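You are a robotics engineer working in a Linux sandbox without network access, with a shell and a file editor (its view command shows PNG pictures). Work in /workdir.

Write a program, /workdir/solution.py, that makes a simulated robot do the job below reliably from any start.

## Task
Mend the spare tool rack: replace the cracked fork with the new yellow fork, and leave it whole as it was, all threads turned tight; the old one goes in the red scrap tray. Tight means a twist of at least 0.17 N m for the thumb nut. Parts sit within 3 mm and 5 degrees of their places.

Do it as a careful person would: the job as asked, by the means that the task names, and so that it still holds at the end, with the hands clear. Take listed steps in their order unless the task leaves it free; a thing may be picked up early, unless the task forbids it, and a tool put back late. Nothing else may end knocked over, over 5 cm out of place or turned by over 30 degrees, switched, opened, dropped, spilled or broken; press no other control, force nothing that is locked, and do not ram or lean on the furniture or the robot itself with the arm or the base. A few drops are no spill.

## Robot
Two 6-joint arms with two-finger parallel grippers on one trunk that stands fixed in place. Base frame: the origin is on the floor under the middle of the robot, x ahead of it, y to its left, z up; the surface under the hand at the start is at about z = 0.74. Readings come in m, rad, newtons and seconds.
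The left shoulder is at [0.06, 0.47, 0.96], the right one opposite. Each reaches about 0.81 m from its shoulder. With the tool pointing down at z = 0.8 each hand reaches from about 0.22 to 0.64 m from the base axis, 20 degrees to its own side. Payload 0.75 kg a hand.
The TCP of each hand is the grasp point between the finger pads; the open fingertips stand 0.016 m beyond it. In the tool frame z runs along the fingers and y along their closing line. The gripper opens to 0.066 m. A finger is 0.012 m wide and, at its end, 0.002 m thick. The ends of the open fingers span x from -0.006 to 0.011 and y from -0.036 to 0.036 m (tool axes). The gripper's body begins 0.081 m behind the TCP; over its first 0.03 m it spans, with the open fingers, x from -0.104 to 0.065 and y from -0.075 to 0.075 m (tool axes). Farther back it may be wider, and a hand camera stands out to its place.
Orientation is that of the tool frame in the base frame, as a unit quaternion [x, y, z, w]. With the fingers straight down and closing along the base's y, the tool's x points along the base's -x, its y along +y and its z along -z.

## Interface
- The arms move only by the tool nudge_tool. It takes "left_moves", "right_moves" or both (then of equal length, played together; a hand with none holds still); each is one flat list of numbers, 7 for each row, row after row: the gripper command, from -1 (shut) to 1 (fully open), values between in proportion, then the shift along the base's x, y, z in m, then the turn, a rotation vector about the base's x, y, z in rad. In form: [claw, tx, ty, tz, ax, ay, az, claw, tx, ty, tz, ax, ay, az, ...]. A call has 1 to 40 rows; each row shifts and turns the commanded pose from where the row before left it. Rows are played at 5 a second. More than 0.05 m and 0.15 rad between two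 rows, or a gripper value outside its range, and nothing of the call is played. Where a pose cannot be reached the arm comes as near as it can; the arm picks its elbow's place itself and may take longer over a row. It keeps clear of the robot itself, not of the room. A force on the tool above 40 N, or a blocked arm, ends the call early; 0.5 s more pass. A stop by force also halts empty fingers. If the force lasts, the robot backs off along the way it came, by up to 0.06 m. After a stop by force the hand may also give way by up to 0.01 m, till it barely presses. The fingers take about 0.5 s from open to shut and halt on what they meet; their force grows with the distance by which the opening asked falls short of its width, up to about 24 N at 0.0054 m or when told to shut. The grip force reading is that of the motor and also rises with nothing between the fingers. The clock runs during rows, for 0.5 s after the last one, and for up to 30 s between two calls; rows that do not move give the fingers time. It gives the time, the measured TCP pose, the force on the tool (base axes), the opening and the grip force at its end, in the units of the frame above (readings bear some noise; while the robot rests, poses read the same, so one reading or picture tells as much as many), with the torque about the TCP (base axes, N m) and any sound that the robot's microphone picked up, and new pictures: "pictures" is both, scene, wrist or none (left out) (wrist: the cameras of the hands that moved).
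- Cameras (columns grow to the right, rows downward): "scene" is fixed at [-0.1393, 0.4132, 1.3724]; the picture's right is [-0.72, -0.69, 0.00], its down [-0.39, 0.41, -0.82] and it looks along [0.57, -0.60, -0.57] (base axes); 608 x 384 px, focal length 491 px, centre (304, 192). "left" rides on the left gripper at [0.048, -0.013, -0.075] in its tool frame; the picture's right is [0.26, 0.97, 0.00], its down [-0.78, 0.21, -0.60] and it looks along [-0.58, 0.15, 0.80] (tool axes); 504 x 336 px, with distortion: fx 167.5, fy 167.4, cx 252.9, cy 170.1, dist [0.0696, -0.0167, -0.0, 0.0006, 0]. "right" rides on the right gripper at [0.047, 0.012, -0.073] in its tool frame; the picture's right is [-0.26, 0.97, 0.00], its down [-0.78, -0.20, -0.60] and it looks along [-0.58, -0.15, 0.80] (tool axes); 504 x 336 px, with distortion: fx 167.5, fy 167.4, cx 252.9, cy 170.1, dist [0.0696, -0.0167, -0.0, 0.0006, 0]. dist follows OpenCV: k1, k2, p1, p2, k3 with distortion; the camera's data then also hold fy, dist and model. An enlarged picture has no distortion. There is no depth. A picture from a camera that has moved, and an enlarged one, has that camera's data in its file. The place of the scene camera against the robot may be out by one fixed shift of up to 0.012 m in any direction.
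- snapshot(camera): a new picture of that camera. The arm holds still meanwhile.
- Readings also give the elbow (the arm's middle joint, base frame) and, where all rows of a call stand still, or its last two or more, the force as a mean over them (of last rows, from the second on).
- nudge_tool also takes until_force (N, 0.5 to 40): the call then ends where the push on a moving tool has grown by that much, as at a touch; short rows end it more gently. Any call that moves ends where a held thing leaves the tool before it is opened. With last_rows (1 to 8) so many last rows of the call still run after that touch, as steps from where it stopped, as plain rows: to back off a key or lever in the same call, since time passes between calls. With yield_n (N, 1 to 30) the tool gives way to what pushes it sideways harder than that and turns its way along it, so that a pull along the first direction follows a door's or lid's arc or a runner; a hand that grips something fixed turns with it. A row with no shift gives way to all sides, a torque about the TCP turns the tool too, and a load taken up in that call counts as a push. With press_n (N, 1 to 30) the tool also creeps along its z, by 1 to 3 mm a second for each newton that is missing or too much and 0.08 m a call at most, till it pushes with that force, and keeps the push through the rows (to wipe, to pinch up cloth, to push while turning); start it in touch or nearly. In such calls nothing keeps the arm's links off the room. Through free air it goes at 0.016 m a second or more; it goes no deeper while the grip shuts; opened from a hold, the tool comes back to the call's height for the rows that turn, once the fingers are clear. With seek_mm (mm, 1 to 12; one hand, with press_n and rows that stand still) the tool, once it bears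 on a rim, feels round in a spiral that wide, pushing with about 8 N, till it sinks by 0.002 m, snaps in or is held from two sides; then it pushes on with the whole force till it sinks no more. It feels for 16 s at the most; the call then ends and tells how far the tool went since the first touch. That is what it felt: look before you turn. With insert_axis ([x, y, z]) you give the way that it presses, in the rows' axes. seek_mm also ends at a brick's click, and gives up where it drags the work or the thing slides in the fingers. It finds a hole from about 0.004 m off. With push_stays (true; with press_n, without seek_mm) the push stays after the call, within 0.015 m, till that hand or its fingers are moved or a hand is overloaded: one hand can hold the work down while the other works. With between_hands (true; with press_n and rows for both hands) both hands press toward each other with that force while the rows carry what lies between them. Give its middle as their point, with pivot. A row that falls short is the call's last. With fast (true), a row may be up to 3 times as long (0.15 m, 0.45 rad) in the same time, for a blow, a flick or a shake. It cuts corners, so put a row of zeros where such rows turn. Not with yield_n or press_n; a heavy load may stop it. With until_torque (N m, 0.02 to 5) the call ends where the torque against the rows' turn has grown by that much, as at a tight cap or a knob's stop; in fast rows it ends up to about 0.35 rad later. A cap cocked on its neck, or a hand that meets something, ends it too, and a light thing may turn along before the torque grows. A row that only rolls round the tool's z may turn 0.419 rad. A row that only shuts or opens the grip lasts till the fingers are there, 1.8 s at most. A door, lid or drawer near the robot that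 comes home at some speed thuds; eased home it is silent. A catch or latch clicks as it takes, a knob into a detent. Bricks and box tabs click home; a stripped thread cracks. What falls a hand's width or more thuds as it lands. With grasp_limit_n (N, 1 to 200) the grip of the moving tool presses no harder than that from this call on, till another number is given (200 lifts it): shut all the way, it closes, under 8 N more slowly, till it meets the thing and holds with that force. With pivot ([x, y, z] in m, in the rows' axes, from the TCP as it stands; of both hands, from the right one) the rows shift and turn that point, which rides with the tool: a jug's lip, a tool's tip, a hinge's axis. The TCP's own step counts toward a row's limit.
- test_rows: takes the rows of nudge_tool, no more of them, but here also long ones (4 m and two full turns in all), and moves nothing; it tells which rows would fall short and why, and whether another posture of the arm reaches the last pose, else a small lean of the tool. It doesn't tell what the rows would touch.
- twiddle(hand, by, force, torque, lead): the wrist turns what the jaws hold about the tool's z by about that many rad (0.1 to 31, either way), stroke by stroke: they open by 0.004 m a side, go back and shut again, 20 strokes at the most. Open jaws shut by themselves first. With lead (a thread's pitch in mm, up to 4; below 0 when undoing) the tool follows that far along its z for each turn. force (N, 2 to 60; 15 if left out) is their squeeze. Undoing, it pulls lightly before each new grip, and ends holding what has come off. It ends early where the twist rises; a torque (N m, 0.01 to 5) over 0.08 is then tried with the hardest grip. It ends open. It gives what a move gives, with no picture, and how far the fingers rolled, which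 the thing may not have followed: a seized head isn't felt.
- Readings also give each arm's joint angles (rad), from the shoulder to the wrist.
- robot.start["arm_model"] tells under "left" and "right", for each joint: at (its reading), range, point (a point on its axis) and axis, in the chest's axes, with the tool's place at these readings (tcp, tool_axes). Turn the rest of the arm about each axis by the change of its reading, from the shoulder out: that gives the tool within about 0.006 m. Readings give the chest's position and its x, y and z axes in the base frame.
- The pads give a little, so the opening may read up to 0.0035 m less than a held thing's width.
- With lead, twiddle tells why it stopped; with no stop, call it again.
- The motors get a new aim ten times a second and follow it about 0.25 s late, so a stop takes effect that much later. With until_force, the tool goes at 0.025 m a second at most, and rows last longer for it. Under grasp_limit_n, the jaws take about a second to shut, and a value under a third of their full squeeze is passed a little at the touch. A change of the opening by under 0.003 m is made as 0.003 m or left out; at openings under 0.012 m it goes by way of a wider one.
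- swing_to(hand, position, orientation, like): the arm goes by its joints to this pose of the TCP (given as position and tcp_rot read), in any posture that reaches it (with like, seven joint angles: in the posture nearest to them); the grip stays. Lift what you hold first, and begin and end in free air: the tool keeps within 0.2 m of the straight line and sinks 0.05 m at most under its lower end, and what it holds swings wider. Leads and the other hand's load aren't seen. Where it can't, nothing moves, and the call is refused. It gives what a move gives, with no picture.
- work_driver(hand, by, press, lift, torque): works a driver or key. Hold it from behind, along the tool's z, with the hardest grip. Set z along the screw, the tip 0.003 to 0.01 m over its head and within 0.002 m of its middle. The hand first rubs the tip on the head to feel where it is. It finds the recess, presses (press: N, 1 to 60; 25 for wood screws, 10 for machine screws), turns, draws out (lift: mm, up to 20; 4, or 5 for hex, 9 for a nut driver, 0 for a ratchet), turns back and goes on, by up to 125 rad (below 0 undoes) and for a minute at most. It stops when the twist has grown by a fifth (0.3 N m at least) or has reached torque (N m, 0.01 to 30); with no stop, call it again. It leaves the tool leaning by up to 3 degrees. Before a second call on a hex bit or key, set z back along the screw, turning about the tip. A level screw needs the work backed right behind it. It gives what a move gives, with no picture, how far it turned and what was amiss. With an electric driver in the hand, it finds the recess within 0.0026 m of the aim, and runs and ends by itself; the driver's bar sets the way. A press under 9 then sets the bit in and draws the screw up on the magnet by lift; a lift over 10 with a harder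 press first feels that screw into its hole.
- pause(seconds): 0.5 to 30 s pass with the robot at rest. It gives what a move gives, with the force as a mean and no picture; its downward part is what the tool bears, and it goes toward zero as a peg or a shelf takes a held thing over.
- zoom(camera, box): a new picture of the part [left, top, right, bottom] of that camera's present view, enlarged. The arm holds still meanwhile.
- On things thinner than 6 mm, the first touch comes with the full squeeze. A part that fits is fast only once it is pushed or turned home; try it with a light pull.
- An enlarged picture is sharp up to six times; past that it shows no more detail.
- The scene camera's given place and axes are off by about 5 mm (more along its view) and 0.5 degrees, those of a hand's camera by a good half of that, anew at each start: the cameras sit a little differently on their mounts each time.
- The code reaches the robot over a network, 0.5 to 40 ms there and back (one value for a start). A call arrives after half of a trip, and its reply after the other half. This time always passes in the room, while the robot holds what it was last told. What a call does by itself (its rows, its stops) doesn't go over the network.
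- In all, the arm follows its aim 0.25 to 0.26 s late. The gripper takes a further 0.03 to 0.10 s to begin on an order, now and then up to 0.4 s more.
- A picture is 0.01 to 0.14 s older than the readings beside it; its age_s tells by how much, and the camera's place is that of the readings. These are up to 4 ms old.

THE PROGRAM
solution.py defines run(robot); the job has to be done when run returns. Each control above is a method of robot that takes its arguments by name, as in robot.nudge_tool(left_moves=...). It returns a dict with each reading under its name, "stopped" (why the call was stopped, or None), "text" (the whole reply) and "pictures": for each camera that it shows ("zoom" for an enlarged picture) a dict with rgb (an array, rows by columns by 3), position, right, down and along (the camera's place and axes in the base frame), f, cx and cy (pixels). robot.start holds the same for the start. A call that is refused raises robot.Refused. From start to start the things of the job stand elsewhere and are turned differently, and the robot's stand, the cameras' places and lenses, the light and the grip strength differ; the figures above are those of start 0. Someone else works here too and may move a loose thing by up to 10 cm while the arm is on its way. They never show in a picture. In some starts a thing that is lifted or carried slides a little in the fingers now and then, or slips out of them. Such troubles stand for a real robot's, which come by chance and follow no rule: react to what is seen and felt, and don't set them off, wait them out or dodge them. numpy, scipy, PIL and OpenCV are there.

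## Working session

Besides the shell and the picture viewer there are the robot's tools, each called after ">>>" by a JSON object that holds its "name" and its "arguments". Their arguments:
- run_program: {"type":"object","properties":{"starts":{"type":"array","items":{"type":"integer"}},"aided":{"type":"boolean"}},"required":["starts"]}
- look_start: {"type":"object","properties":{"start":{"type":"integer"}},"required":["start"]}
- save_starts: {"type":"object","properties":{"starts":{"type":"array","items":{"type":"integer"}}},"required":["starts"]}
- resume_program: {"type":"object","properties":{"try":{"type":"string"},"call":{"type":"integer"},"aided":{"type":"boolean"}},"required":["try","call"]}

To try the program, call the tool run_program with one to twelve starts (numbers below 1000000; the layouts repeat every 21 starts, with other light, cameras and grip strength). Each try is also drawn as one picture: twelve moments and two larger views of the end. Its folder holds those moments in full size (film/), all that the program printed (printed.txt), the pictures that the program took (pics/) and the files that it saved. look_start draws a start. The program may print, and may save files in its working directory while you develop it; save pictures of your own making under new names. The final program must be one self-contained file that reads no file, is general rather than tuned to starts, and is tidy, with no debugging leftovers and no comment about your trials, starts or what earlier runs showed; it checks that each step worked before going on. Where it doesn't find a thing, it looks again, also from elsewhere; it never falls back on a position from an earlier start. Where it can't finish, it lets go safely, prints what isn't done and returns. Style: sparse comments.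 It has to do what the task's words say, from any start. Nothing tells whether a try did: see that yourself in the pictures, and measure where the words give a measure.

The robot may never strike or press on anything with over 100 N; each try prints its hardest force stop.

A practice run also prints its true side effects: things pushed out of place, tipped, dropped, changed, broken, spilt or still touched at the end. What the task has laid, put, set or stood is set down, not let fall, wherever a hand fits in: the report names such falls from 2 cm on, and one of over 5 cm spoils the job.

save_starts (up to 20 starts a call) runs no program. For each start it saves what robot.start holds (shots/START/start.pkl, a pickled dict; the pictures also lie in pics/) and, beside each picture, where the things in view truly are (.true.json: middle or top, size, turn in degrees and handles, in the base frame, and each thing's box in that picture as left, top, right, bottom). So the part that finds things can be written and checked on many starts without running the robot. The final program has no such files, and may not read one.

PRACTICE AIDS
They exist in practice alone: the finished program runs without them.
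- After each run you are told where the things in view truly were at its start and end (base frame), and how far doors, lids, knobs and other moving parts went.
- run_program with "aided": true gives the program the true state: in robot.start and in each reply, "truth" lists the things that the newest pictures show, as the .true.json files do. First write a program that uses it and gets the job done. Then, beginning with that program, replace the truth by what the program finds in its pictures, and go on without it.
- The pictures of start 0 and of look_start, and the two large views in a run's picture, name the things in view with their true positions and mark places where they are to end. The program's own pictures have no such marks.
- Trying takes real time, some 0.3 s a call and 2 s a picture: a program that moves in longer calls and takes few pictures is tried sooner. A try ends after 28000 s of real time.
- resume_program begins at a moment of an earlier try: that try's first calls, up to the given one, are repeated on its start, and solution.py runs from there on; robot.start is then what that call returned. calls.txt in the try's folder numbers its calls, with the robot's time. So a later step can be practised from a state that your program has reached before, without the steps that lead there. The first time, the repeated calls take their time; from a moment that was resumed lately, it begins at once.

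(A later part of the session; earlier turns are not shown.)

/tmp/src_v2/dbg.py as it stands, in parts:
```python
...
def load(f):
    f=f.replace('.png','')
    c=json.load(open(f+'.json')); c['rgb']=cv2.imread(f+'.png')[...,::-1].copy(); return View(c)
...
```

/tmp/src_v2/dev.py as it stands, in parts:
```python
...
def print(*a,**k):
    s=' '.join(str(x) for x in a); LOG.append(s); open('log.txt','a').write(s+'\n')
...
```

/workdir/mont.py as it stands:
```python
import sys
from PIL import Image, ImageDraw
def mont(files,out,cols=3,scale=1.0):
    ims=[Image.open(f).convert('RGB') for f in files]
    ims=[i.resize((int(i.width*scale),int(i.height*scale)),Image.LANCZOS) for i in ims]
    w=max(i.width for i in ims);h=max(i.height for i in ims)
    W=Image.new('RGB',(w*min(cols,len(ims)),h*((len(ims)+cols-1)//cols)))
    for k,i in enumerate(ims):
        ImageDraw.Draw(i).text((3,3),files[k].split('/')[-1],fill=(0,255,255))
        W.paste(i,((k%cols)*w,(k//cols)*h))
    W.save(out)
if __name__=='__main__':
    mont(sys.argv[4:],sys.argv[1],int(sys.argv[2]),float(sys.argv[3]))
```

>>> {"name": "run_program", "arguments": {"starts": [168,169,170,171,172,173,174,175,176,177,178,179]}}

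```text
start 168: the program ran to its end; ended at 1041 s after 548 calls; force stops 0; side effects: none; picture: runs/059_start168/film.png
truly, at the start (base frame, m): yellow fork middle [0.447, 0.111, 0.849], turned 90.0 degrees; clamp strip middle [0.465, 0.111, 0.858], turned -90.0 degrees; spare tool holder middle [0.408, 0.111, 0.849], turned -90.0 degrees; yellow fork middle [0.34, 0.101, 0.744], turned 54.0 degrees; clamp strip middle [0.465, 0.003, 0.858], turned -90.0 degrees; spare tool holder middle [0.408, 0.003, 0.849], turned -90.0 degrees; yellow fork middle [0.447, -0.106, 0.849], turned 90.0 degrees; clamp strip middle [0.465, -0.106, 0.858], turned -90.0 degrees; spare tool holder middle [0.408, -0.106, 0.849], turned -90.0 degrees; thumb nut middle [0.465, 0.134, 0.869], turned -90.0 degrees; thumb nut middle [0.465, 0.09, 0.869], turned -90.0 degrees; thumb nut middle [0.465, 0.025, 0.869], turned -90.0 degrees; thumb nut middle [0.465, -0.019, 0.869], turned -90.0 degrees; thumb nut middle [0.465, -0.083, 0.869], turned -90.0 degrees; thumb nut middle [0.465, -0.127, 0.869], turned -90.0 degrees; cracked fork middle [0.447, 0.003, 0.849], turned 90.0 degrees
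truly, at the end (base frame, m): yellow fork middle [0.447, 0.111, 0.849], turned 90.0 degrees; clamp strip middle [0.465, 0.111, 0.858], turned -90.0 degrees; spare tool holder middle [0.408, 0.111, 0.849], turned -90.0 degrees; yellow fork middle [0.338, -0.046, 0.744], turned 69.0 degrees; clamp strip middle [0.465, 0.003, 0.858], turned -90.0 degrees; spare tool holder middle [0.407, 0.002, 0.849], turned -90.0 degrees; yellow fork middle [0.447, -0.106, 0.849], turned 90.0 degrees; clamp strip middle [0.465, -0.106, 0.858], turned -90.0 degrees; spare tool holder middle [0.408, -0.106, 0.849], turned -90.0 degrees; thumb nut middle [0.465, 0.134, 0.869], turned -90.0 degrees; thumb nut middle [0.465, 0.09, 0.869], turned -90.0 degrees; thumb nut middle [0.422, -0.061, 0.75], turned 108.0 degrees; thumb nut middle [0.465, -0.019, 0.869], turned -90.0 degrees; thumb nut middle [0.465, -0.083, 0.869], turned -90.0 degrees; thumb nut middle [0.465, -0.127, 0.869], turned -90.0 degrees; cracked fork middle [0.447, 0.003, 0.849], turned 90.0 degrees
right hand: stopped in row 28 (right hand): the held thing left the tool; the commanded pose is now the measured one
the thumb nut is not where it should be
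Giving up: the thumb nut is not to be seen
Not done: the cracked fork is not in the scrap tray; the new fork is not on the rack; the thumb nuts are not both tight

start 169: the program ran to its end; ended at 970 s after 389 calls; force stops 0; side effects: none; picture: runs/059_start169/film.png
truly, at the start (base frame, m): yellow fork middle [0.447, 0.211, 0.849], turned 90.0 degrees; clamp strip middle [0.465, 0.211, 0.858], turned -90.0 degrees; spare tool holder middle [0.408, 0.211, 0.849], turned -90.0 degrees; yellow fork middle [0.368, 0.323, 0.744], turned -36.0 degrees; clamp strip middle [0.465, 0.103, 0.858], turned -90.0 degrees; spare tool holder middle [0.408, 0.103, 0.849], turned -90.0 degrees; yellow fork middle [0.447, -0.006, 0.849], turned 90.0 degrees; clamp strip middle [0.465, -0.006, 0.858], turned -90.0 degrees; spare tool holder middle [0.408, -0.006, 0.849], turned -90.0 degrees; thumb nut middle [0.465, 0.234, 0.869], turned -90.0 degrees; thumb nut middle [0.465, 0.19, 0.869], turned -90.0 degrees; thumb nut middle [0.465, 0.125, 0.869], turned -90.0 degrees; thumb nut middle [0.465, 0.081, 0.869], turned -90.0 degrees; thumb nut middle [0.465, 0.017, 0.869], turned -90.0 degrees; thumb nut middle [0.465, -0.027, 0.869], turned -90.0 degrees; cracked fork middle [0.447, 0.103, 0.849], turned 90.0 degrees
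truly, at the end (base frame, m): yellow fork middle [0.447, 0.211, 0.849], turned 90.0 degrees; clamp strip middle [0.465, 0.211, 0.858], turned -90.0 degrees; spare tool holder middle [0.408, 0.211, 0.849], turned -90.0 degrees; yellow fork middle [0.368, 0.323, 0.744], turned -36.0 degrees; clamp strip middle [0.465, 0.103, 0.858], turned -90.0 degrees; spare tool holder middle [0.26, -0.135, 0.763], turned 180.0 degrees; yellow fork middle [0.447, -0.006, 0.849], turned 90.0 degrees; clamp strip middle [0.465, -0.006, 0.858], turned -90.0 degrees; spare tool holder middle [0.408, -0.006, 0.849], turned -90.0 degrees; thumb nut middle [0.465, 0.234, 0.869], turned -90.0 degrees; thumb nut middle [0.465, 0.19, 0.869], turned -90.0 degrees; thumb nut middle [0.417, -0.03, 0.75], turned -89.0 degrees; thumb nut middle [0.465, 0.017, 0.869], turned -90.0 degrees; thumb nut middle [0.465, -0.027, 0.869], turned -90.0 degrees; cracked fork middle [0.447, 0.103, 0.849], turned 90.0 degrees; red scrap tray top [0.368, -0.177, 0.744], turned -90.0 degrees
left hand: stopped in row 8 (left hand): the held thing left the tool; the commanded pose is now the measured one
the thumb nut is not where it should be
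left hand: stopped in row 27 (left hand): the held thing left the tool; the commanded pose is now the measured one
the thumb nut is not where it should be
Giving up: the thumb nut is not to be seen
Not done: the cracked fork is not in the scrap tray; the new fork is not on the rack; the thumb nuts are not both tight; the tool holder is not in its seat

start 170: the program ran to its end; ended at 2334 s after 1159 calls; force stops 0; side effects: none; picture: runs/059_start170/film.png
truly, at the start (base frame, m): yellow fork middle [0.447, 0.211, 0.849], turned 90.0 degrees; clamp strip middle [0.465, 0.211, 0.858], turned -90.0 degrees; spare tool holder middle [0.408, 0.211, 0.849], turned -90.0 degrees; yellow fork middle [0.519, 0.387, 0.744], turned 90.0 degrees; clamp strip middle [0.465, 0.103, 0.858], turned -90.0 degrees; spare tool holder middle [0.408, 0.103, 0.849], turned -90.0 degrees; yellow fork middle [0.447, -0.006, 0.849], turned 90.0 degrees; clamp strip middle [0.465, -0.006, 0.858], turned -90.0 degrees; spare tool holder middle [0.408, -0.006, 0.849], turned -90.0 degrees; thumb nut middle [0.465, 0.234, 0.869], turned -90.0 degrees; thumb nut middle [0.465, 0.19, 0.869], turned -90.0 degrees; thumb nut middle [0.465, 0.125, 0.869], turned -90.0 degrees; thumb nut middle [0.465, 0.081, 0.869], turned -90.0 degrees; thumb nut middle [0.465, 0.017, 0.869], turned -90.0 degrees; thumb nut middle [0.465, -0.027, 0.869], turned -90.0 degrees; cracked fork middle [0.447, 0.103, 0.849], turned 90.0 degrees
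truly, at the end (base frame, m): yellow fork middle [0.447, 0.211, 0.849], turned 90.0 degrees; clamp strip middle [0.465, 0.211, 0.858], turned -90.0 degrees; spare tool holder middle [0.408, 0.211, 0.849], turned -90.0 degrees; yellow fork middle [0.447, 0.103, 0.849], turned 90.0 degrees; clamp strip middle [0.465, 0.102, 0.858], turned -90.0 degrees; spare tool holder middle [0.407, 0.104, 0.849], turned -90.0 degrees; yellow fork middle [0.447, -0.006, 0.849], turned 90.0 degrees; clamp strip middle [0.465, -0.006, 0.858], turned -90.0 degrees; spare tool holder middle [0.408, -0.006, 0.849], turned -90.0 degrees; thumb nut middle [0.465, 0.234, 0.869], turned -90.0 degrees; thumb nut middle [0.465, 0.19, 0.869], turned -90.0 degrees; thumb nut middle [0.465, 0.125, 0.869], turned 10.0 degrees; thumb nut middle [0.465, 0.081, 0.869], turned 23.0 degrees; thumb nut middle [0.465, 0.017, 0.869], turned -90.0 degrees; thumb nut middle [0.465, -0.027, 0.869], turned -90.0 degrees; cracked fork middle [0.35, -0.177, 0.748], turned -91.0 degrees
The rack is mended.

start 171: the program ran to its end; ended at 2145 s after 1083 calls; force stops 0; side effects: none; picture: runs/059_start171/film.png
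truly, at the start (base frame, m): yellow fork middle [0.447, 0.111, 0.849], turned 90.0 degrees; clamp strip middle [0.465, 0.111, 0.858], turned -90.0 degrees; spare tool holder middle [0.408, 0.111, 0.849], turned -90.0 degrees; yellow fork middle [0.297, 0.082, 0.744], turned 93.0 degrees; clamp strip middle [0.465, 0.003, 0.858], turned -90.0 degrees; spare tool holder middle [0.408, 0.003, 0.849], turned -90.0 degrees; yellow fork middle [0.447, -0.106, 0.849], turned 90.0 degrees; clamp strip middle [0.465, -0.106, 0.858], turned -90.0 degrees; spare tool holder middle [0.408, -0.106, 0.849], turned -90.0 degrees; thumb nut middle [0.465, 0.134, 0.869], turned -90.0 degrees; thumb nut middle [0.465, 0.09, 0.869], turned -90.0 degrees; thumb nut middle [0.465, 0.025, 0.869], turned -90.0 degrees; thumb nut middle [0.465, -0.019, 0.869], turned -90.0 degrees; thumb nut middle [0.465, -0.083, 0.869], turned -90.0 degrees; thumb nut middle [0.465, -0.127, 0.869], turned -90.0 degrees; cracked fork middle [0.447, 0.003, 0.849], turned 90.0 degrees
truly, at the end (base frame, m): yellow fork middle [0.447, 0.111, 0.849], turned 90.0 degrees; clamp strip middle [0.465, 0.111, 0.858], turned -90.0 degrees; spare tool holder middle [0.408, 0.111, 0.849], turned -90.0 degrees; yellow fork middle [0.448, 0.004, 0.849], turned 90.0 degrees; clamp strip middle [0.465, 0.004, 0.858], turned -90.0 degrees; spare tool holder middle [0.409, 0.003, 0.849], turned -89.0 degrees; yellow fork middle [0.447, -0.106, 0.849], turned 90.0 degrees; clamp strip middle [0.465, -0.106, 0.858], turned -90.0 degrees; spare tool holder middle [0.408, -0.106, 0.849], turned -90.0 degrees; thumb nut middle [0.465, 0.134, 0.869], turned -90.0 degrees; thumb nut middle [0.465, 0.09, 0.869], turned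 -90.0 degrees; thumb nut middle [0.465, 0.025, 0.869], turned 59.0 degrees; thumb nut middle [0.465, -0.019, 0.869], turned 49.0 degrees; thumb nut middle [0.465, -0.083, 0.869], turned -90.0 degrees; thumb nut middle [0.465, -0.127, 0.869], turned -90.0 degrees; cracked fork middle [0.352, -0.277, 0.748], turned -91.0 degrees
The rack is mended.

start 172: the program ran to its end; ended at 72 s after 50 calls; force stops 0; side effects: none; picture: runs/059_start172/film.png
truly, at the start (base frame, m): yellow fork middle [0.447, 0.111, 0.849], turned 90.0 degrees; clamp strip middle [0.465, 0.111, 0.858], turned -90.0 degrees; spare tool holder middle [0.408, 0.111, 0.849], turned -90.0 degrees; yellow fork middle [0.35, 0.268, 0.744], turned 84.0 degrees; clamp strip middle [0.465, 0.003, 0.858], turned -90.0 degrees; spare tool holder middle [0.408, 0.003, 0.849], turned -90.0 degrees; yellow fork middle [0.447, -0.106, 0.849], turned 90.0 degrees; clamp strip middle [0.465, -0.106, 0.858], turned -90.0 degrees; spare tool holder middle [0.408, -0.106, 0.849], turned -90.0 degrees; thumb nut middle [0.465, 0.134, 0.869], turned -90.0 degrees; thumb nut middle [0.465, 0.09, 0.869], turned -90.0 degrees; thumb nut middle [0.465, 0.025, 0.869], turned -90.0 degrees; thumb nut middle [0.465, -0.019, 0.869], turned -90.0 degrees; thumb nut middle [0.465, -0.083, 0.869], turned -90.0 degrees; thumb nut middle [0.465, -0.127, 0.869], turned -90.0 degrees; cracked fork middle [0.447, 0.003, 0.849], turned 90.0 degrees
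truly, at the end (base frame, m): yellow fork middle [0.447, 0.111, 0.849], turned 90.0 degrees; clamp strip middle [0.465, 0.111, 0.858], turned -90.0 degrees; spare tool holder middle [0.408, 0.111, 0.849], turned -90.0 degrees; yellow fork middle [0.35, 0.268, 0.744], turned 84.0 degrees; clamp strip middle [0.465, 0.003, 0.858], turned -90.0 degrees; spare tool holder middle [0.408, 0.003, 0.849], turned -90.0 degrees; yellow fork middle [0.447, -0.106, 0.849], turned 90.0 degrees; clamp strip middle [0.465, -0.106, 0.858], turned -90.0 degrees; spare tool holder middle [0.408, -0.106, 0.849], turned -90.0 degrees; thumb nut middle [0.465, 0.134, 0.869], turned -90.0 degrees; thumb nut middle [0.465, 0.09, 0.869], turned -90.0 degrees; thumb nut middle [0.465, 0.025, 0.869], turned -90.0 degrees; thumb nut middle [0.465, -0.019, 0.869], turned -90.0 degrees; thumb nut middle [0.465, -0.083, 0.869], turned -90.0 degrees; thumb nut middle [0.465, -0.127, 0.869], turned -90.0 degrees; cracked fork middle [0.447, 0.003, 0.849], turned 90.0 degrees
Giving up: the hand cameras do not find the rack with its cracked fork
Not done: the cracked fork is not in the scrap tray; the new fork is not on the rack

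start 173: the program ran to its end; ended at 2141 s after 1031 calls; force stops 1, the hardest at 40 N; side effects: none; picture: runs/059_start173/film.png
truly, at the start (base frame, m): yellow fork middle [0.497, 0.211, 0.849], turned 90.0 degrees; clamp strip middle [0.515, 0.211, 0.858], turned -90.0 degrees; spare tool holder middle [0.458, 0.211, 0.849], turned -90.0 degrees; yellow fork middle [0.372, 0.064, 0.744], turned 61.0 degrees; clamp strip middle [0.515, 0.103, 0.858], turned -90.0 degrees; spare tool holder middle [0.458, 0.103, 0.849], turned -90.0 degrees; yellow fork middle [0.497, -0.006, 0.849], turned 90.0 degrees; clamp strip middle [0.515, -0.006, 0.858], turned -90.0 degrees; spare tool holder middle [0.458, -0.006, 0.849], turned -90.0 degrees; thumb nut middle [0.515, 0.234, 0.869], turned -90.0 degrees; thumb nut middle [0.515, 0.19, 0.869], turned -90.0 degrees; thumb nut middle [0.515, 0.125, 0.869], turned -90.0 degrees; thumb nut middle [0.515, 0.081, 0.869], turned -90.0 degrees; thumb nut middle [0.515, 0.017, 0.869], turned -90.0 degrees; thumb nut middle [0.515, -0.027, 0.869], turned -90.0 degrees; cracked fork middle [0.497, 0.103, 0.849], turned 90.0 degrees
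truly, at the end (base frame, m): yellow fork middle [0.497, 0.211, 0.849], turned 90.0 degrees; clamp strip middle [0.515, 0.211, 0.858], turned -90.0 degrees; spare tool holder middle [0.458, 0.211, 0.849], turned -90.0 degrees; yellow fork middle [0.498, 0.103, 0.849], turned 90.0 degrees; clamp strip middle [0.516, 0.102, 0.858], turned -90.0 degrees; spare tool holder middle [0.459, 0.103, 0.849], turned -90.0 degrees; yellow fork middle [0.497, -0.006, 0.849], turned 90.0 degrees; clamp strip middle [0.515, -0.006, 0.858], turned -90.0 degrees; spare tool holder middle [0.458, -0.006, 0.849], turned -90.0 degrees; thumb nut middle [0.515, 0.234, 0.869], turned -90.0 degrees; thumb nut middle [0.515, 0.19, 0.869], turned -90.0 degrees; thumb nut middle [0.515, 0.125, 0.869], turned 26.0 degrees; thumb nut middle [0.515, 0.081, 0.869], turned 8.0 degrees; thumb nut middle [0.515, 0.017, 0.869], turned -90.0 degrees; thumb nut middle [0.515, -0.027, 0.869], turned -90.0 degrees; cracked fork middle [0.395, -0.174, 0.748], turned -89.0 degrees
left hand: stopped in row 5 (left hand): the force on the tool passed its limit at 40 N (the readings are from after the stop); the commanded pose is now the measured one
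The rack is mended.

start 174: the program ran to its end; ended at 2133 s after 1050 calls; force stops 0; side effects: none; picture: runs/059_start174/film.png
truly, at the start (base frame, m): yellow fork middle [0.447, 0.011, 0.849], turned 90.0 degrees; clamp strip middle [0.465, 0.011, 0.858], turned -90.0 degrees; spare tool holder middle [0.408, 0.011, 0.849], turned -90.0 degrees; yellow fork middle [0.317, 0.129, 0.744], turned -26.0 degrees; clamp strip middle [0.465, -0.097, 0.858], turned -90.0 degrees; spare tool holder middle [0.408, -0.097, 0.849], turned -90.0 degrees; yellow fork middle [0.447, -0.206, 0.849], turned 90.0 degrees; clamp strip middle [0.465, -0.206, 0.858], turned -90.0 degrees; spare tool holder middle [0.408, -0.206, 0.849], turned -90.0 degrees; thumb nut middle [0.465, 0.034, 0.869], turned -90.0 degrees; thumb nut middle [0.465, -0.01, 0.869], turned -90.0 degrees; thumb nut middle [0.465, -0.075, 0.869], turned -90.0 degrees; thumb nut middle [0.465, -0.119, 0.869], turned -90.0 degrees; thumb nut middle [0.465, -0.183, 0.869], turned -90.0 degrees; thumb nut middle [0.465, -0.227, 0.869], turned -90.0 degrees; cracked fork middle [0.447, -0.097, 0.849], turned 90.0 degrees
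truly, at the end (base frame, m): yellow fork middle [0.447, 0.011, 0.849], turned 90.0 degrees; clamp strip middle [0.465, 0.011, 0.858], turned -90.0 degrees; spare tool holder middle [0.408, 0.011, 0.849], turned -90.0 degrees; yellow fork middle [0.447, -0.096, 0.849], turned 90.0 degrees; clamp strip middle [0.466, -0.096, 0.858], turned -90.0 degrees; spare tool holder middle [0.409, -0.096, 0.849], turned -89.0 degrees; yellow fork middle [0.447, -0.206, 0.849], turned 90.0 degrees; clamp strip middle [0.465, -0.206, 0.858], turned -90.0 degrees; spare tool holder middle [0.408, -0.206, 0.849], turned -90.0 degrees; thumb nut middle [0.465, 0.034, 0.869], turned -90.0 degrees; thumb nut middle [0.465, -0.01, 0.869], turned -90.0 degrees; thumb nut middle [0.465, -0.075, 0.869], turned 40.0 degrees; thumb nut middle [0.465, -0.119, 0.869], turned 48.0 degrees; thumb nut middle [0.465, -0.183, 0.869], turned -90.0 degrees; thumb nut middle [0.465, -0.227, 0.869], turned -90.0 degrees; cracked fork middle [0.392, -0.374, 0.748], turned 89.0 degrees
The rack is mended.

start 175: the program ran to its end; ended at 2895 s after 1581 calls; force stops 0; side effects: none; picture: runs/059_start175/film.png
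truly, at the start (base frame, m): yellow fork middle [0.497, 0.111, 0.849], turned 90.0 degrees; clamp strip middle [0.515, 0.111, 0.858], turned -90.0 degrees; spare tool holder middle [0.458, 0.111, 0.849], turned -90.0 degrees; yellow fork middle [0.374, 0.176, 0.744], turned -152.0 degrees; clamp strip middle [0.515, 0.003, 0.858], turned -90.0 degrees; spare tool holder middle [0.458, 0.003, 0.849], turned -90.0 degrees; yellow fork middle [0.497, -0.106, 0.849], turned 90.0 degrees; clamp strip middle [0.515, -0.106, 0.858], turned -90.0 degrees; spare tool holder middle [0.458, -0.106, 0.849], turned -90.0 degrees; thumb nut middle [0.515, 0.134, 0.869], turned -90.0 degrees; thumb nut middle [0.515, 0.09, 0.869], turned -90.0 degrees; thumb nut middle [0.515, 0.025, 0.869], turned -90.0 degrees; thumb nut middle [0.515, -0.019, 0.869], turned -90.0 degrees; thumb nut middle [0.515, -0.083, 0.869], turned -90.0 degrees; thumb nut middle [0.515, -0.127, 0.869], turned -90.0 degrees; cracked fork middle [0.497, 0.003, 0.849], turned 90.0 degrees
truly, at the end (base frame, m): yellow fork middle [0.497, 0.111, 0.849], turned 90.0 degrees; clamp strip middle [0.515, 0.111, 0.858], turned -90.0 degrees; spare tool holder middle [0.458, 0.111, 0.849], turned -90.0 degrees; yellow fork middle [0.497, 0.002, 0.849], turned 90.0 degrees; clamp strip middle [0.516, 0.004, 0.858], turned -90.0 degrees; spare tool holder middle [0.458, 0.003, 0.849], turned -90.0 degrees; yellow fork middle [0.497, -0.106, 0.849], turned 90.0 degrees; clamp strip middle [0.515, -0.106, 0.858], turned -90.0 degrees; spare tool holder middle [0.458, -0.106, 0.849], turned -90.0 degrees; thumb nut middle [0.515, 0.134, 0.869], turned -90.0 degrees; thumb nut middle [0.515, 0.09, 0.869], turned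 -90.0 degrees; thumb nut middle [0.515, 0.025, 0.869], turned 40.0 degrees; thumb nut middle [0.515, -0.019, 0.869], turned 44.0 degrees; thumb nut middle [0.515, -0.083, 0.869], turned -90.0 degrees; thumb nut middle [0.515, -0.127, 0.869], turned -90.0 degrees; cracked fork middle [0.4, -0.277, 0.748], turned -91.0 degrees
The rack is mended.

start 176: the program ran to its end; ended at 2260 s after 1105 calls; force stops 0; side effects: none; picture: runs/059_start176/film.png
truly, at the start (base frame, m): yellow fork middle [0.447, 0.011, 0.849], turned 90.0 degrees; clamp strip middle [0.465, 0.011, 0.858], turned -90.0 degrees; spare tool holder middle [0.408, 0.011, 0.849], turned -90.0 degrees; yellow fork middle [0.341, -0.145, 0.744], turned 99.0 degrees; clamp strip middle [0.465, -0.097, 0.858], turned -90.0 degrees; spare tool holder middle [0.408, -0.097, 0.849], turned -90.0 degrees; yellow fork middle [0.447, -0.206, 0.849], turned 90.0 degrees; clamp strip middle [0.465, -0.206, 0.858], turned -90.0 degrees; spare tool holder middle [0.408, -0.206, 0.849], turned -90.0 degrees; thumb nut middle [0.465, 0.034, 0.869], turned -90.0 degrees; thumb nut middle [0.465, -0.01, 0.869], turned -90.0 degrees; thumb nut middle [0.465, -0.075, 0.869], turned -90.0 degrees; thumb nut middle [0.465, -0.119, 0.869], turned -90.0 degrees; thumb nut middle [0.465, -0.183, 0.869], turned -90.0 degrees; thumb nut middle [0.465, -0.227, 0.869], turned -90.0 degrees; cracked fork middle [0.447, -0.097, 0.849], turned 90.0 degrees
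truly, at the end (base frame, m): yellow fork middle [0.447, 0.011, 0.849], turned 90.0 degrees; clamp strip middle [0.465, 0.011, 0.858], turned -90.0 degrees; spare tool holder middle [0.408, 0.011, 0.849], turned -90.0 degrees; yellow fork middle [0.448, -0.096, 0.849], turned 90.0 degrees; clamp strip middle [0.465, -0.096, 0.858], turned -90.0 degrees; spare tool holder middle [0.408, -0.096, 0.849], turned -89.0 degrees; yellow fork middle [0.447, -0.206, 0.849], turned 90.0 degrees; clamp strip middle [0.465, -0.206, 0.858], turned -90.0 degrees; spare tool holder middle [0.408, -0.206, 0.849], turned -90.0 degrees; thumb nut middle [0.465, 0.034, 0.869], turned -90.0 degrees; thumb nut middle [0.465, -0.01, 0.869], turned -90.0 degrees; thumb nut middle [0.465, -0.075, 0.869], turned 20.0 degrees; thumb nut middle [0.465, -0.119, 0.869], turned 49.0 degrees; thumb nut middle [0.465, -0.183, 0.869], turned -90.0 degrees; thumb nut middle [0.465, -0.227, 0.869], turned -90.0 degrees; cracked fork middle [0.384, -0.377, 0.748], turned 90.0 degrees
the thumb nut is not where it should be
The rack is mended.

start 177: the program ran to its end; ended at 2874 s after 1603 calls; force stops 0; side effects: none; picture: runs/059_start177/film.png
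truly, at the start (base frame, m): yellow fork middle [0.497, 0.112, 0.849], turned 90.0 degrees; clamp strip middle [0.515, 0.112, 0.858], turned -90.0 degrees; spare tool holder middle [0.458, 0.112, 0.849], turned -90.0 degrees; yellow fork middle [0.405, 0.175, 0.744], turned 131.0 degrees; clamp strip middle [0.515, 0.003, 0.858], turned -90.0 degrees; spare tool holder middle [0.458, 0.003, 0.849], turned -90.0 degrees; yellow fork middle [0.497, -0.105, 0.849], turned 90.0 degrees; clamp strip middle [0.515, -0.105, 0.858], turned -90.0 degrees; spare tool holder middle [0.458, -0.105, 0.849], turned -90.0 degrees; thumb nut middle [0.515, 0.134, 0.869], turned -90.0 degrees; thumb nut middle [0.515, 0.09, 0.869], turned -90.0 degrees; thumb nut middle [0.515, 0.025, 0.869], turned -90.0 degrees; thumb nut middle [0.515, -0.019, 0.869], turned -90.0 degrees; thumb nut middle [0.515, -0.083, 0.869], turned -90.0 degrees; thumb nut middle [0.515, -0.127, 0.869], turned -90.0 degrees; cracked fork middle [0.497, 0.003, 0.849], turned 90.0 degrees
truly, at the end (base frame, m): yellow fork middle [0.497, 0.112, 0.849], turned 90.0 degrees; clamp strip middle [0.515, 0.112, 0.858], turned -90.0 degrees; spare tool holder middle [0.458, 0.112, 0.849], turned -90.0 degrees; yellow fork middle [0.498, 0.004, 0.849], turned 90.0 degrees; clamp strip middle [0.516, 0.004, 0.858], turned -90.0 degrees; spare tool holder middle [0.459, 0.004, 0.849], turned -89.0 degrees; yellow fork middle [0.497, -0.105, 0.849], turned 90.0 degrees; clamp strip middle [0.515, -0.105, 0.858], turned -90.0 degrees; spare tool holder middle [0.458, -0.105, 0.849], turned -90.0 degrees; thumb nut middle [0.515, 0.134, 0.869], turned -90.0 degrees; thumb nut middle [0.515, 0.09, 0.869], turned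 -90.0 degrees; thumb nut middle [0.515, 0.025, 0.869], turned 7.0 degrees; thumb nut middle [0.515, -0.019, 0.869], turned -26.0 degrees; thumb nut middle [0.515, -0.083, 0.869], turned -90.0 degrees; thumb nut middle [0.515, -0.127, 0.869], turned -90.0 degrees; cracked fork middle [0.402, -0.275, 0.748], turned -91.0 degrees
The rack is mended.

start 178: the program ran to its end; ended at 2166 s after 1079 calls; force stops 0; side effects: none; picture: runs/059_start178/film.png
truly, at the start (base frame, m): yellow fork middle [0.447, 0.212, 0.849], turned 90.0 degrees; clamp strip middle [0.465, 0.212, 0.858], turned -90.0 degrees; spare tool holder middle [0.408, 0.212, 0.849], turned -90.0 degrees; yellow fork middle [0.324, 0.063, 0.744], turned 64.0 degrees; clamp strip middle [0.465, 0.103, 0.858], turned -90.0 degrees; spare tool holder middle [0.408, 0.103, 0.849], turned -90.0 degrees; yellow fork middle [0.447, -0.005, 0.849], turned 90.0 degrees; clamp strip middle [0.465, -0.005, 0.858], turned -90.0 degrees; spare tool holder middle [0.408, -0.005, 0.849], turned -90.0 degrees; thumb nut middle [0.465, 0.234, 0.869], turned -90.0 degrees; thumb nut middle [0.465, 0.19, 0.869], turned -90.0 degrees; thumb nut middle [0.465, 0.125, 0.869], turned -90.0 degrees; thumb nut middle [0.465, 0.081, 0.869], turned -90.0 degrees; thumb nut middle [0.465, 0.017, 0.869], turned -90.0 degrees; thumb nut middle [0.465, -0.027, 0.869], turned -90.0 degrees; cracked fork middle [0.447, 0.103, 0.849], turned 90.0 degrees
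truly, at the end (base frame, m): yellow fork middle [0.447, 0.212, 0.849], turned 90.0 degrees; clamp strip middle [0.465, 0.212, 0.858], turned -90.0 degrees; spare tool holder middle [0.408, 0.212, 0.849], turned -90.0 degrees; yellow fork middle [0.448, 0.102, 0.849], turned 90.0 degrees; clamp strip middle [0.465, 0.102, 0.858], turned -90.0 degrees; spare tool holder middle [0.408, 0.103, 0.849], turned -90.0 degrees; yellow fork middle [0.447, -0.005, 0.849], turned 90.0 degrees; clamp strip middle [0.465, -0.005, 0.858], turned -90.0 degrees; spare tool holder middle [0.408, -0.005, 0.849], turned -90.0 degrees; thumb nut middle [0.465, 0.234, 0.869], turned -90.0 degrees; thumb nut middle [0.465, 0.19, 0.869], turned -90.0 degrees; thumb nut middle [0.465, 0.125, 0.869], turned 78.0 degrees; thumb nut middle [0.465, 0.081, 0.869], turned 35.0 degrees; thumb nut middle [0.465, 0.017, 0.869], turned -90.0 degrees; thumb nut middle [0.465, -0.027, 0.869], turned -90.0 degrees; cracked fork middle [0.351, -0.179, 0.748], turned -89.0 degrees
the scrap tray is not where it should be
The rack is mended.

start 179: the program ran to its end; ended at 2488 s after 1268 calls; force stops 1, the hardest at 40 N; side effects: none; picture: runs/059_start179/film.png
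truly, at the start (base frame, m): yellow fork middle [0.447, 0.111, 0.849], turned 90.0 degrees; clamp strip middle [0.465, 0.111, 0.858], turned -90.0 degrees; spare tool holder middle [0.408, 0.111, 0.849], turned -90.0 degrees; yellow fork middle [0.351, 0.247, 0.744], turned 155.0 degrees; clamp strip middle [0.465, 0.003, 0.858], turned -90.0 degrees; spare tool holder middle [0.408, 0.003, 0.849], turned -90.0 degrees; yellow fork middle [0.447, -0.106, 0.849], turned 90.0 degrees; clamp strip middle [0.465, -0.106, 0.858], turned -90.0 degrees; spare tool holder middle [0.408, -0.106, 0.849], turned -90.0 degrees; thumb nut middle [0.465, 0.134, 0.869], turned -90.0 degrees; thumb nut middle [0.465, 0.09, 0.869], turned -90.0 degrees; thumb nut middle [0.465, 0.025, 0.869], turned -90.0 degrees; thumb nut middle [0.465, -0.019, 0.869], turned -90.0 degrees; thumb nut middle [0.465, -0.083, 0.869], turned -90.0 degrees; thumb nut middle [0.465, -0.127, 0.869], turned -90.0 degrees; cracked fork middle [0.447, 0.003, 0.849], turned 90.0 degrees
truly, at the end (base frame, m): yellow fork middle [0.447, 0.111, 0.849], turned 90.0 degrees; clamp strip middle [0.465, 0.111, 0.858], turned -90.0 degrees; spare tool holder middle [0.408, 0.111, 0.849], turned -90.0 degrees; yellow fork middle [0.448, 0.004, 0.849], turned 90.0 degrees; clamp strip middle [0.466, 0.004, 0.858], turned 90.0 degrees; spare tool holder middle [0.406, 0.004, 0.849], turned -89.0 degrees; yellow fork middle [0.447, -0.106, 0.849], turned 90.0 degrees; clamp strip middle [0.465, -0.106, 0.858], turned -90.0 degrees; spare tool holder middle [0.408, -0.106, 0.849], turned -90.0 degrees; thumb nut middle [0.465, 0.134, 0.869], turned -90.0 degrees; thumb nut middle [0.465, 0.09, 0.869], turned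 -90.0 degrees; thumb nut middle [0.465, 0.025, 0.869], turned 164.0 degrees; thumb nut middle [0.465, -0.019, 0.869], turned -114.0 degrees; thumb nut middle [0.465, -0.083, 0.869], turned -90.0 degrees; thumb nut middle [0.465, -0.127, 0.869], turned -90.0 degrees; cracked fork middle [0.348, -0.276, 0.748], turned -90.0 degrees
right hand: stopped in row 5 (right hand): the force on the tool passed its limit at 40 N (the readings are from after the stop); the commanded pose is now the measured one
The rack is mended.
```

```bash
cd /workdir; cat runs/059_start172/calls.txt | tr '\n' ';' | cut -c1-1500; ls runs/059_start172/pics | grep png | tr '\n' ' '; cat pic.py; cat src/eye.py
```

```text
1 1.6 s swing_to;2 3.1 s swing_to;3 4.5 s swing_to;4 5.5 s pause;5 5.5 s zoom;6 6.6 s pause;7 6.6 s zoom;8 11.6 s nudge_tool;9 12.6 s pause;10 12.6 s zoom;11 19.1 s nudge_tool;12 20.1 s pause;13 20.1 s zoom;14 26.3 s nudge_tool;15 27.3 s pause;16 27.4 s zoom;17 32.5 s nudge_tool;18 33.5 s pause;19 33.5 s zoom;20 40.7 s nudge_tool;21 41.7 s pause;22 41.7 s zoom;23 42.6 s swing_to;24 47.5 s nudge_tool;25 49.0 s swing_to;26 50.0 s pause;27 50.0 s zoom;28 51.4 s swing_to;29 52.4 s pause;30 52.4 s zoom;31 53.9 s swing_to;32 54.9 s pause;33 54.9 s zoom;34 56.5 s swing_to;35 57.5 s pause;36 57.6 s zoom;37 59.7 s swing_to;38 61.2 s swing_to;39 62.2 s pause;40 62.2 s zoom;41 63.5 s swing_to;42 64.5 s pause;43 64.5 s zoom;44 66.0 s swing_to;45 67.0 s pause;46 67.0 s zoom;47 68.6 s swing_to;48 69.7 s pause;49 69.7 s zoom;50 71.8 s swing_to;
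000_left.png 000_right.png 000_scene.png 006_zoom.png 008_zoom.png 012_zoom.png 016_zoom.png 020_zoom.png 024_zoom.png 028_zoom.png 034_zoom.png 037_zoom.png 041_zoom.png 044_zoom.png 049_zoom.png 052_zoom.png 056_zoom.png 059_zoom.png import sys,glob
from mont import mont
run,cols,scale=sys.argv[1],int(sys.argv[2]),float(sys.argv[3]); d=glob.glob(f'runs/{run}*')[0]
calls=[l.split() for l in open(d+'/calls.txt')]
zs=[int(c[0]) for c in calls if c[3] in('zoom',)]; fs=sorted(glob.glob(d+'/pics/*_zoom.png'),key=lambda f:int(f.split('/')[-1].split('_')[0]))
zs=zs[len(zs)-len(fs):]
pick=[min(zip(zs,fs),key=lambda p:abs(p[0]-int(n))) for n in sys.argv[4:]]
print([(z,f.split('/')[-1]) for z,f in pick]); mont([f for _,f in pick],'pics/a.png',cols,scale)
from arm import *
from model import *

FULL, WIDE, TIPS = (20, 0, 484, 309), (60, 10, 444, 266), (170, 90, 340, 203)
TIP = shift(.003, 0, .016)
# What the motors' readings may be off by: the rack's pose, the joints' zeros, their give, the hand's seat, and play.
DOUBT = np.array([.02, .02, .006, .005, .005, .06] + [.03] * 6 + [.01, .05, .03, .03]
                 + [.0007, .0007, .002] + [.005] * 3 + [.001] * 3 + [.0045] * 3)


def tool(p, azimuth=0, tilt=0):
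    """Pose of the fingertips at p, the hand leaning by tilt toward -x turned by azimuth (degrees)."""
    return pose(None, p) @ turn(z=np.radians(azimuth)) @ turn(y=np.pi - np.radians(tilt))


class Hand(Arm):
    """An arm that learns from its camera where its fingertips truly are in the rack's frame."""

    def __init__(self, rig, name):
        super().__init__(rig, name)
        self.mount, self.base = inv(self.read @ TIP) @ View(rig.robot.start['pictures'][name]).T, np.eye(4)
        self.x, self.P, self.seen_at = np.zeros(len(DOUBT)), np.diag(DOUBT ** 2), self.q

    def tip_at(self, q, x=None):
        x = self.x if x is None else x
        give = np.r_[0, x[12:16], 0] * self.torques(q, (0, 0, -1), .1)
        return twist(x[:6]) @ self.base @ self.fk(q + x[6:12] + give) @ TIP @ twist(x[16:22] + x[22:] * self.nearness(q))

    def nearness(self, q):
        return np.exp(-np.sum(np.square(q - self.seen_at)) / .3)

    @property
    def tip(self):
        return self.tip_at(self.q)

    def joints(self, T):
        """The joint readings that put the fingertips at T, or None."""
        aim = inv(twist(self.x[:6]) @ self.base)
        exact = self.solve(aim @ T @ inv(TIP))
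        if exact[2] < LIMITS[2, 0] - .05:
            return None
        q = exact - self.x[6:12]
        for _ in range(2):
            q = q + exact - self.solve(aim @ self.tip_at(q) @ inv(TIP))
        return q if (q > LIMITS[:, 0]).all() and (q < LIMITS[:, 1]).all() else None

    def path(self, poses):
        out = [self.joints(T) for T in poses]
        if any(q is None for q in out):
            raise Trouble('a pose is out of reach')
        return out

    def line(self, T, step=.02, start=None):
        start = self.tip if start is None else start
        d, a = gap(start, T)
        n = int(max(d / step, a / (6 * step))) + 1
        return [between(start, T, (k + 1) / n) for k in range(n)]

    def move(self, T, step=.02, **options):
        return self.follow(self.path(self.line(T, step)), **options)

    def settle(self, T, tolerance=.0008, point=(0, 0, 0), tries=6):
        """Move to T in free air until a point of the hand is within the tolerance."""
        miss = lambda: np.linalg.norm(apply(self.tip, point) - apply(T, point))
        for _ in range(tries):
            self.anchor()
            if miss() < tolerance and gap(self.tip, T)[1] < 15 * tolerance:
                break
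            self.move(T, .006 if miss() < .03 else .02, learn=.35 if miss() < .03 else 0, slack=tolerance / 2)
        return miss()

    def sink(self, T, tolerance=.0007):
        """Come down onto T in free air, so that the joints can go on downward without turning back."""
        for _ in range(4):
            self.move(raised(T, .005), .004, learn=.2)
            self.anchor()
            self.move(T, .003, learn=.4)
            if np.linalg.norm((self.tip - T)[:3, 3] * (1, 1, .3)) < tolerance:
                break

    def look(self, box=WIDE):
        """An enlarged picture, with fresh readings, since the arms creep while they rest."""
        self.rig.call('pause', seconds=.5)
        return View(self.rig.robot.zoom(camera=self.name, box=list(box))['pictures']['zoom'])

    def calibrate(self):
        view, parts = self.look(TIPS), fingers(self.width)
        along = self.mount[:3, 2]
        for seed in (0, .006, -.006, .012, -.012):
            K, share, _ = fit([(view, self.mount)], parts, pose(None, seed * along), spread_of(*[.005] * 3, *[.003] * 3),
                              reaches=(36, 24, 12, 6, 3, 3), pivot=self.mount)
            if share > .8:
                self.mount = inv(K) @ self.mount
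                return True
        return False

    def jacobian(self, q):
        back = inv(self.tip_at(q))
        return np.array([untwist(back @ self.tip_at(q, self.x + 1e-5 * e)) / 1e-5 for e in np.eye(len(DOUBT))]).T

    def doubt(self, q):
        J = self.jacobian(q)
        return np.sqrt(np.diag(J @ self.P @ J.T) @ [1, 1, 1, .01, .01, .01])

    def locate(self, parts, held=(), view=None, least=.55, guess=None):
        """Correct the hand's own pose by a picture of the rack; returns how well the picture fitted."""
        view = view or self.look()
        keep = np.r_[np.ones(22), np.full(6, .9 * self.nearness(self.q))]
        self.x, self.P = self.x * keep, self.P * np.outer(keep, keep) + np.diag((1 - keep ** 2) * DOUBT ** 2)
        self.seen_at = self.q
        T, J = self.tip, self.jacobian(self.q)
        S = J @ self.P @ J.T
        others = [(m, T @ L) for m, L in fingers(self.width) + list(held)]
        sure = guess is not None or self.doubt(self.q) < .003
        for reaches in [(10, 5, 3)] * int(sure) + [(30, 20, 12, 6, 3), (50, 36, 24, 16, 10, 6, 3)]:
            G, share, left = fit([(view, T @ self.mount)], parts, np.eye(4), S, others, reaches, T, guess)
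            if share > least:
                gain = self.P @ J.T @ np.linalg.inv(S)
                self.x = self.x + gain @ untwist(inv(T) @ inv(G) @ T)
                self.P = self.P - gain @ (S - left) @ gain.T
                break
        return share


class Rig:
    def __init__(self, robot):
        self.robot = robot
        self.hands = [Hand(self, name) for name in ('left', 'right')]

    def call(self, control, **arguments):
        try:
            reply = getattr(self.robot, control)(**arguments)
        except self.robot.Refused as refusal:
            raise Trouble(f'the robot refuses: {refusal}') from None
        for hand in self.hands:
            hand.note(reply)
        return reply
```

View /workdir/runs/059_start168/film.png

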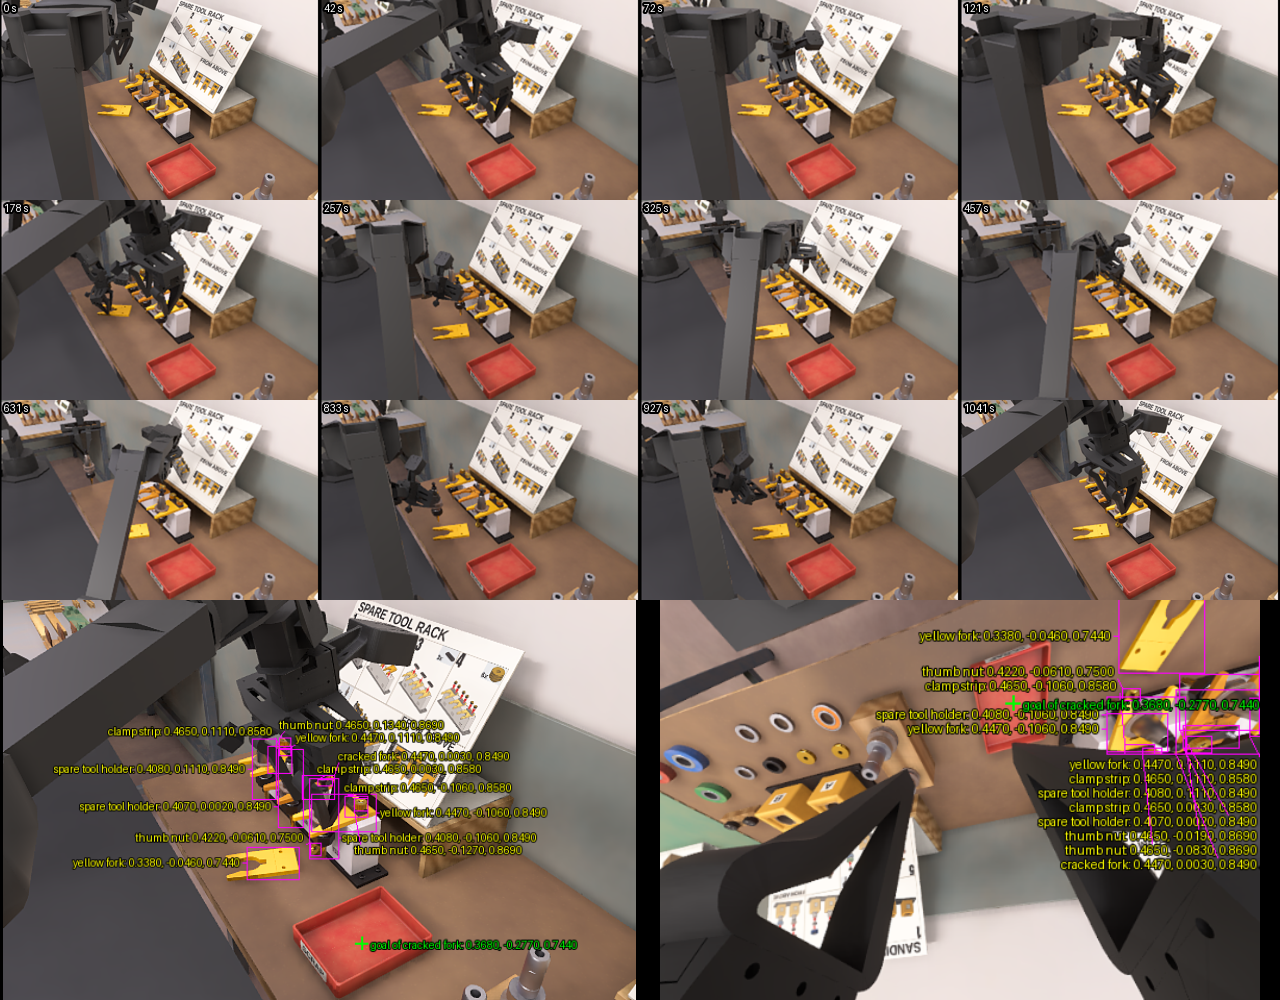

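```bash
cd /workdir && python3 pic.py 059_start172 3 0.8 5 7 10 27 30 33 36 40 43 && cp pics/a.png pics/b.png; grep -n zoom runs/059_start168/calls.txt | awk '{printf "%s(%s) ",$1,$2}' | cut -c1-2500; python3 - <<'EOF'
import glob,json
for f in sorted(glob.glob('/workdir/runs/059_start168/pics/*_zoom.json'))[-50:]:
    c=json.load(open(f)); print(f.split('/')[-1],[round(x,3) for x in c['position']],round(c['f']),end=' | ')
EOF
```

```text
[(5, '006_zoom.png'), (7, '008_zoom.png'), (10, '012_zoom.png'), (27, '034_zoom.png'), (30, '037_zoom.png'), (33, '041_zoom.png'), (36, '044_zoom.png'), (40, '049_zoom.png'), (43, '052_zoom.png')]
5:5(5.8) 7:7(6.9) 10:10(13.0) 13:13(20.8) 16:16(28.1) 19:19(35.1) 22:22(43.0) 27:27(51.5) 29:29(52.7) 32:32(58.4) 35:35(66.1) 38:38(72.8) 41:41(80.0) 44:44(87.6) 50:50(107.3) 54:54(116.0) 59:59(120.8) 63:63(129.0) 68:68(145.9) 72:72(162.0) 77:77(166.4) 84:84(174.6) 98:98(193.2) 103:103(208.3) 113:113(221.1) 121:121(241.9) 123:123(243.2) 127:127(247.7) 137:137(263.5) 141:141(275.1) 143:143(276.3) 147:147(281.8) 150:150(286.8) 155:155(295.0) 169:169(327.7) 172:172(330.4) 174:174(331.7) 296:296(631.9) 302:302(647.4) 306:306(652.4) 310:310(657.3) 315:315(665.7) 319:319(671.1) 323:323(678.0) 328:328(683.4) 332:332(692.6) 336:336(698.0) 341:341(707.0) 345:345(711.4) 349:349(717.7) 354:354(723.5) 358:358(729.2) 362:362(736.8) 367:367(742.2) 371:371(750.5) 375:375(755.5) 380:380(763.7) 387:387(791.3) 389:389(792.5) 394:394(800.4) 398:398(807.2) 404:404(816.2) 414:414(834.2) 419:419(842.2) 421:421(843.5) 436:436(865.8) 445:445(882.5) 447:447(883.7) 451:451(890.2) 471:471(919.0) 473:473(920.3) 477:477(927.2) 493:493(950.6) 495:495(951.9) 499:499(958.5) 515:515(981.1) 517:517(982.3) 519:519(983.7) 535:535(1020.9) 537:537(1022.1) 539:539(1023.4) 
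176_zoom.json [0.3, 0.099, 1.018] 387 | 180_zoom.json [0.298, 0.088, 1.0] 358 | 185_zoom.json [0.296, 0.078, 0.985] 321 | 201_zoom.json [0.397, -0.042, 0.977] 225 | 204_zoom.json [0.4, -0.037, 0.941] 225 | 206_zoom.json [0.4, -0.037, 0.941] 566 | 340_zoom.json [0.458, -0.057, 0.953] 563 | 346_zoom.json [0.238, 0.046, 1.038] 188 | 350_zoom.json [0.25, -0.025, 1.048] 188 | 354_zoom.json [0.157, 0.057, 1.027] 188 | 360_zoom.json [0.25, -0.186, 1.049] 188 | 364_zoom.json [0.378, -0.186, 1.049] 188 | 368_zoom.json [0.148, 0.049, 0.997] 188 | 373_zoom.json [0.277, 0.047, 0.997] 188 | 377_zoom.json [0.25, -0.346, 1.048] 188 | 381_zoom.json [0.379, -0.345, 1.049] 188 | 387_zoom.json [0.274, 0.004, 1.039] 188 | 391_zoom.json [0.201, 0.057, 1.048] 188 | 395_zoom.json [0.319, -0.106, 1.05] 188 | 400_zoom.json [0.249, 0.025, 1.013] 188 | 404_zoom.json [0.201, -0.107, 1.048] 188 | 408_zoom.json [0.159, 0.076, 1.027] 188 | 413_zoom.json [0.241, 0.076, 1.001] 188 | 418_zoom.json [0.319, -0.266, 1.05] 188 | 422_zoom.json [0.2, -0.266, 1.049] 188 | 427_zoom.json [0.439, -0.265, 1.049] 188 | 435_zoom.json [0.157, -0.045, 0.906] 225 | 437_zoom.json [0.157, -0.045, 0.906] 291 | 442_zoom.json [0.172, -0.038, 0.898] 262 | 446_zoom.json [0.188, -0.031, 0.887] 232 | 452_zoom.json [0.202, -0.025, 0.878] 201 | 463_zoom.json [0.203, -0.025, 0.88] 208 | 468_zoom.json [0.253, -0.025, 0.874] 225 | 470_zoom.json [0.253, -0.025, 0.874] 211 | 485_zoom.json [0.294, -0.024, 0.873] 211 | 495_zoom.json [0.286, -0.011, 0.989] 225 | 497_zoom.json [0.286, -0.011, 0.989] 353 | 501_zoom.json [0.227, 0.018, 0.883] 225 | 521_zoom.json [0.287, -0.01, 0.988] 225 | 523_zoom.json [0.287, -0.01, 0.989] 353 | 528_zoom.json [0.232, 0.004, 0.884] 225 | 544_zoom.json [0.306, -0.011, 0.988] 225 | 546_zoom.json [0.306, -0.011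, 0.988] 352 | 550_zoom.json [0.244, 0.018, 0.885] 225 | 567_zoom.json [0.308, -0.011, 0.988] 225 | 569_zoom.json [0.308, -0.011, 0.988] 353 | 571_zoom.json [0.308, -0.011, 0.989] 572 | 587_zoom.json [0.309, -0.012, 0.987] 225 | 589_zoom.json [0.309, -0.013, 0.986] 350 | 591_zoom.json [0.31, -0.013, 0.986] 572 | 
```

View /workdir/pics/b.png

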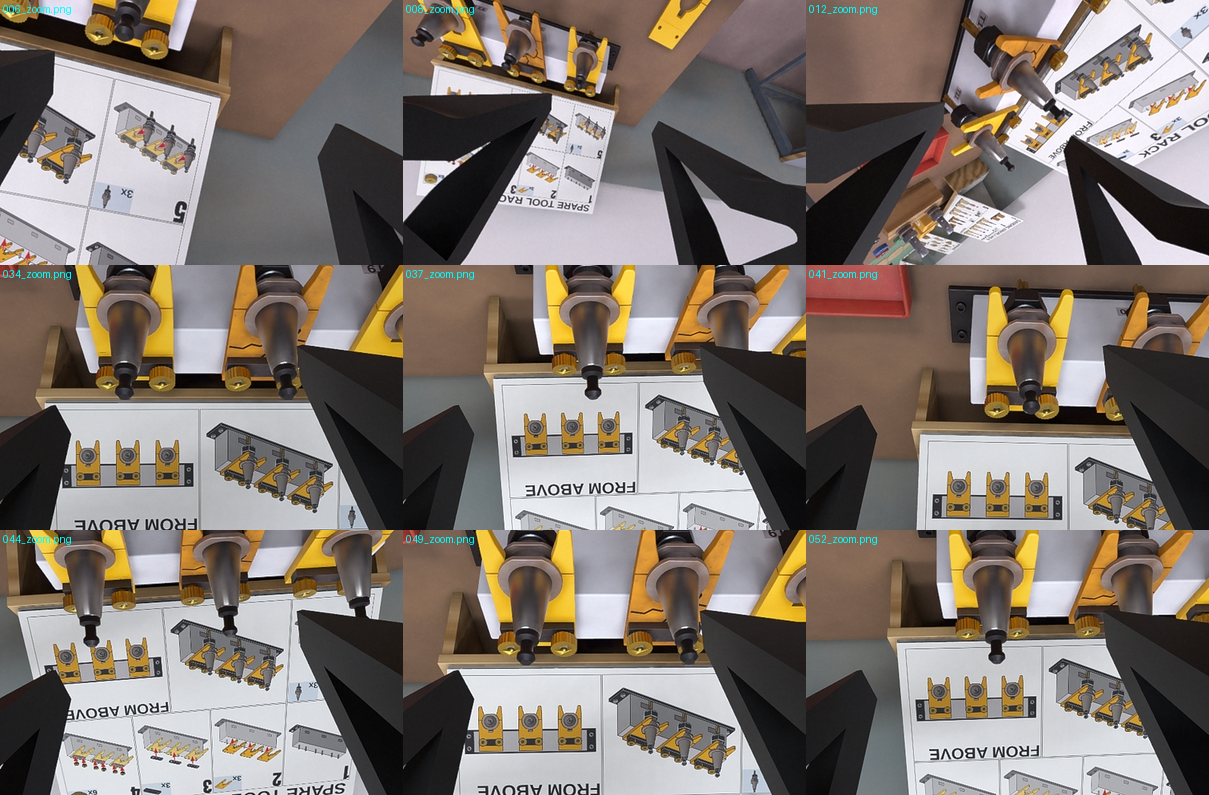

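>>> {"name": "save_starts", "arguments": {"starts": [172,168,169]}}

```text
shots/172: start.pkl, pics/000_scene.true.json, pics/000_right.true.json, pics/000_left.true.json
shots/168: start.pkl, pics/000_scene.true.json, pics/000_right.true.json, pics/000_left.true.json
shots/169: start.pkl, pics/000_scene.true.json, pics/000_right.true.json, pics/000_left.true.json
```

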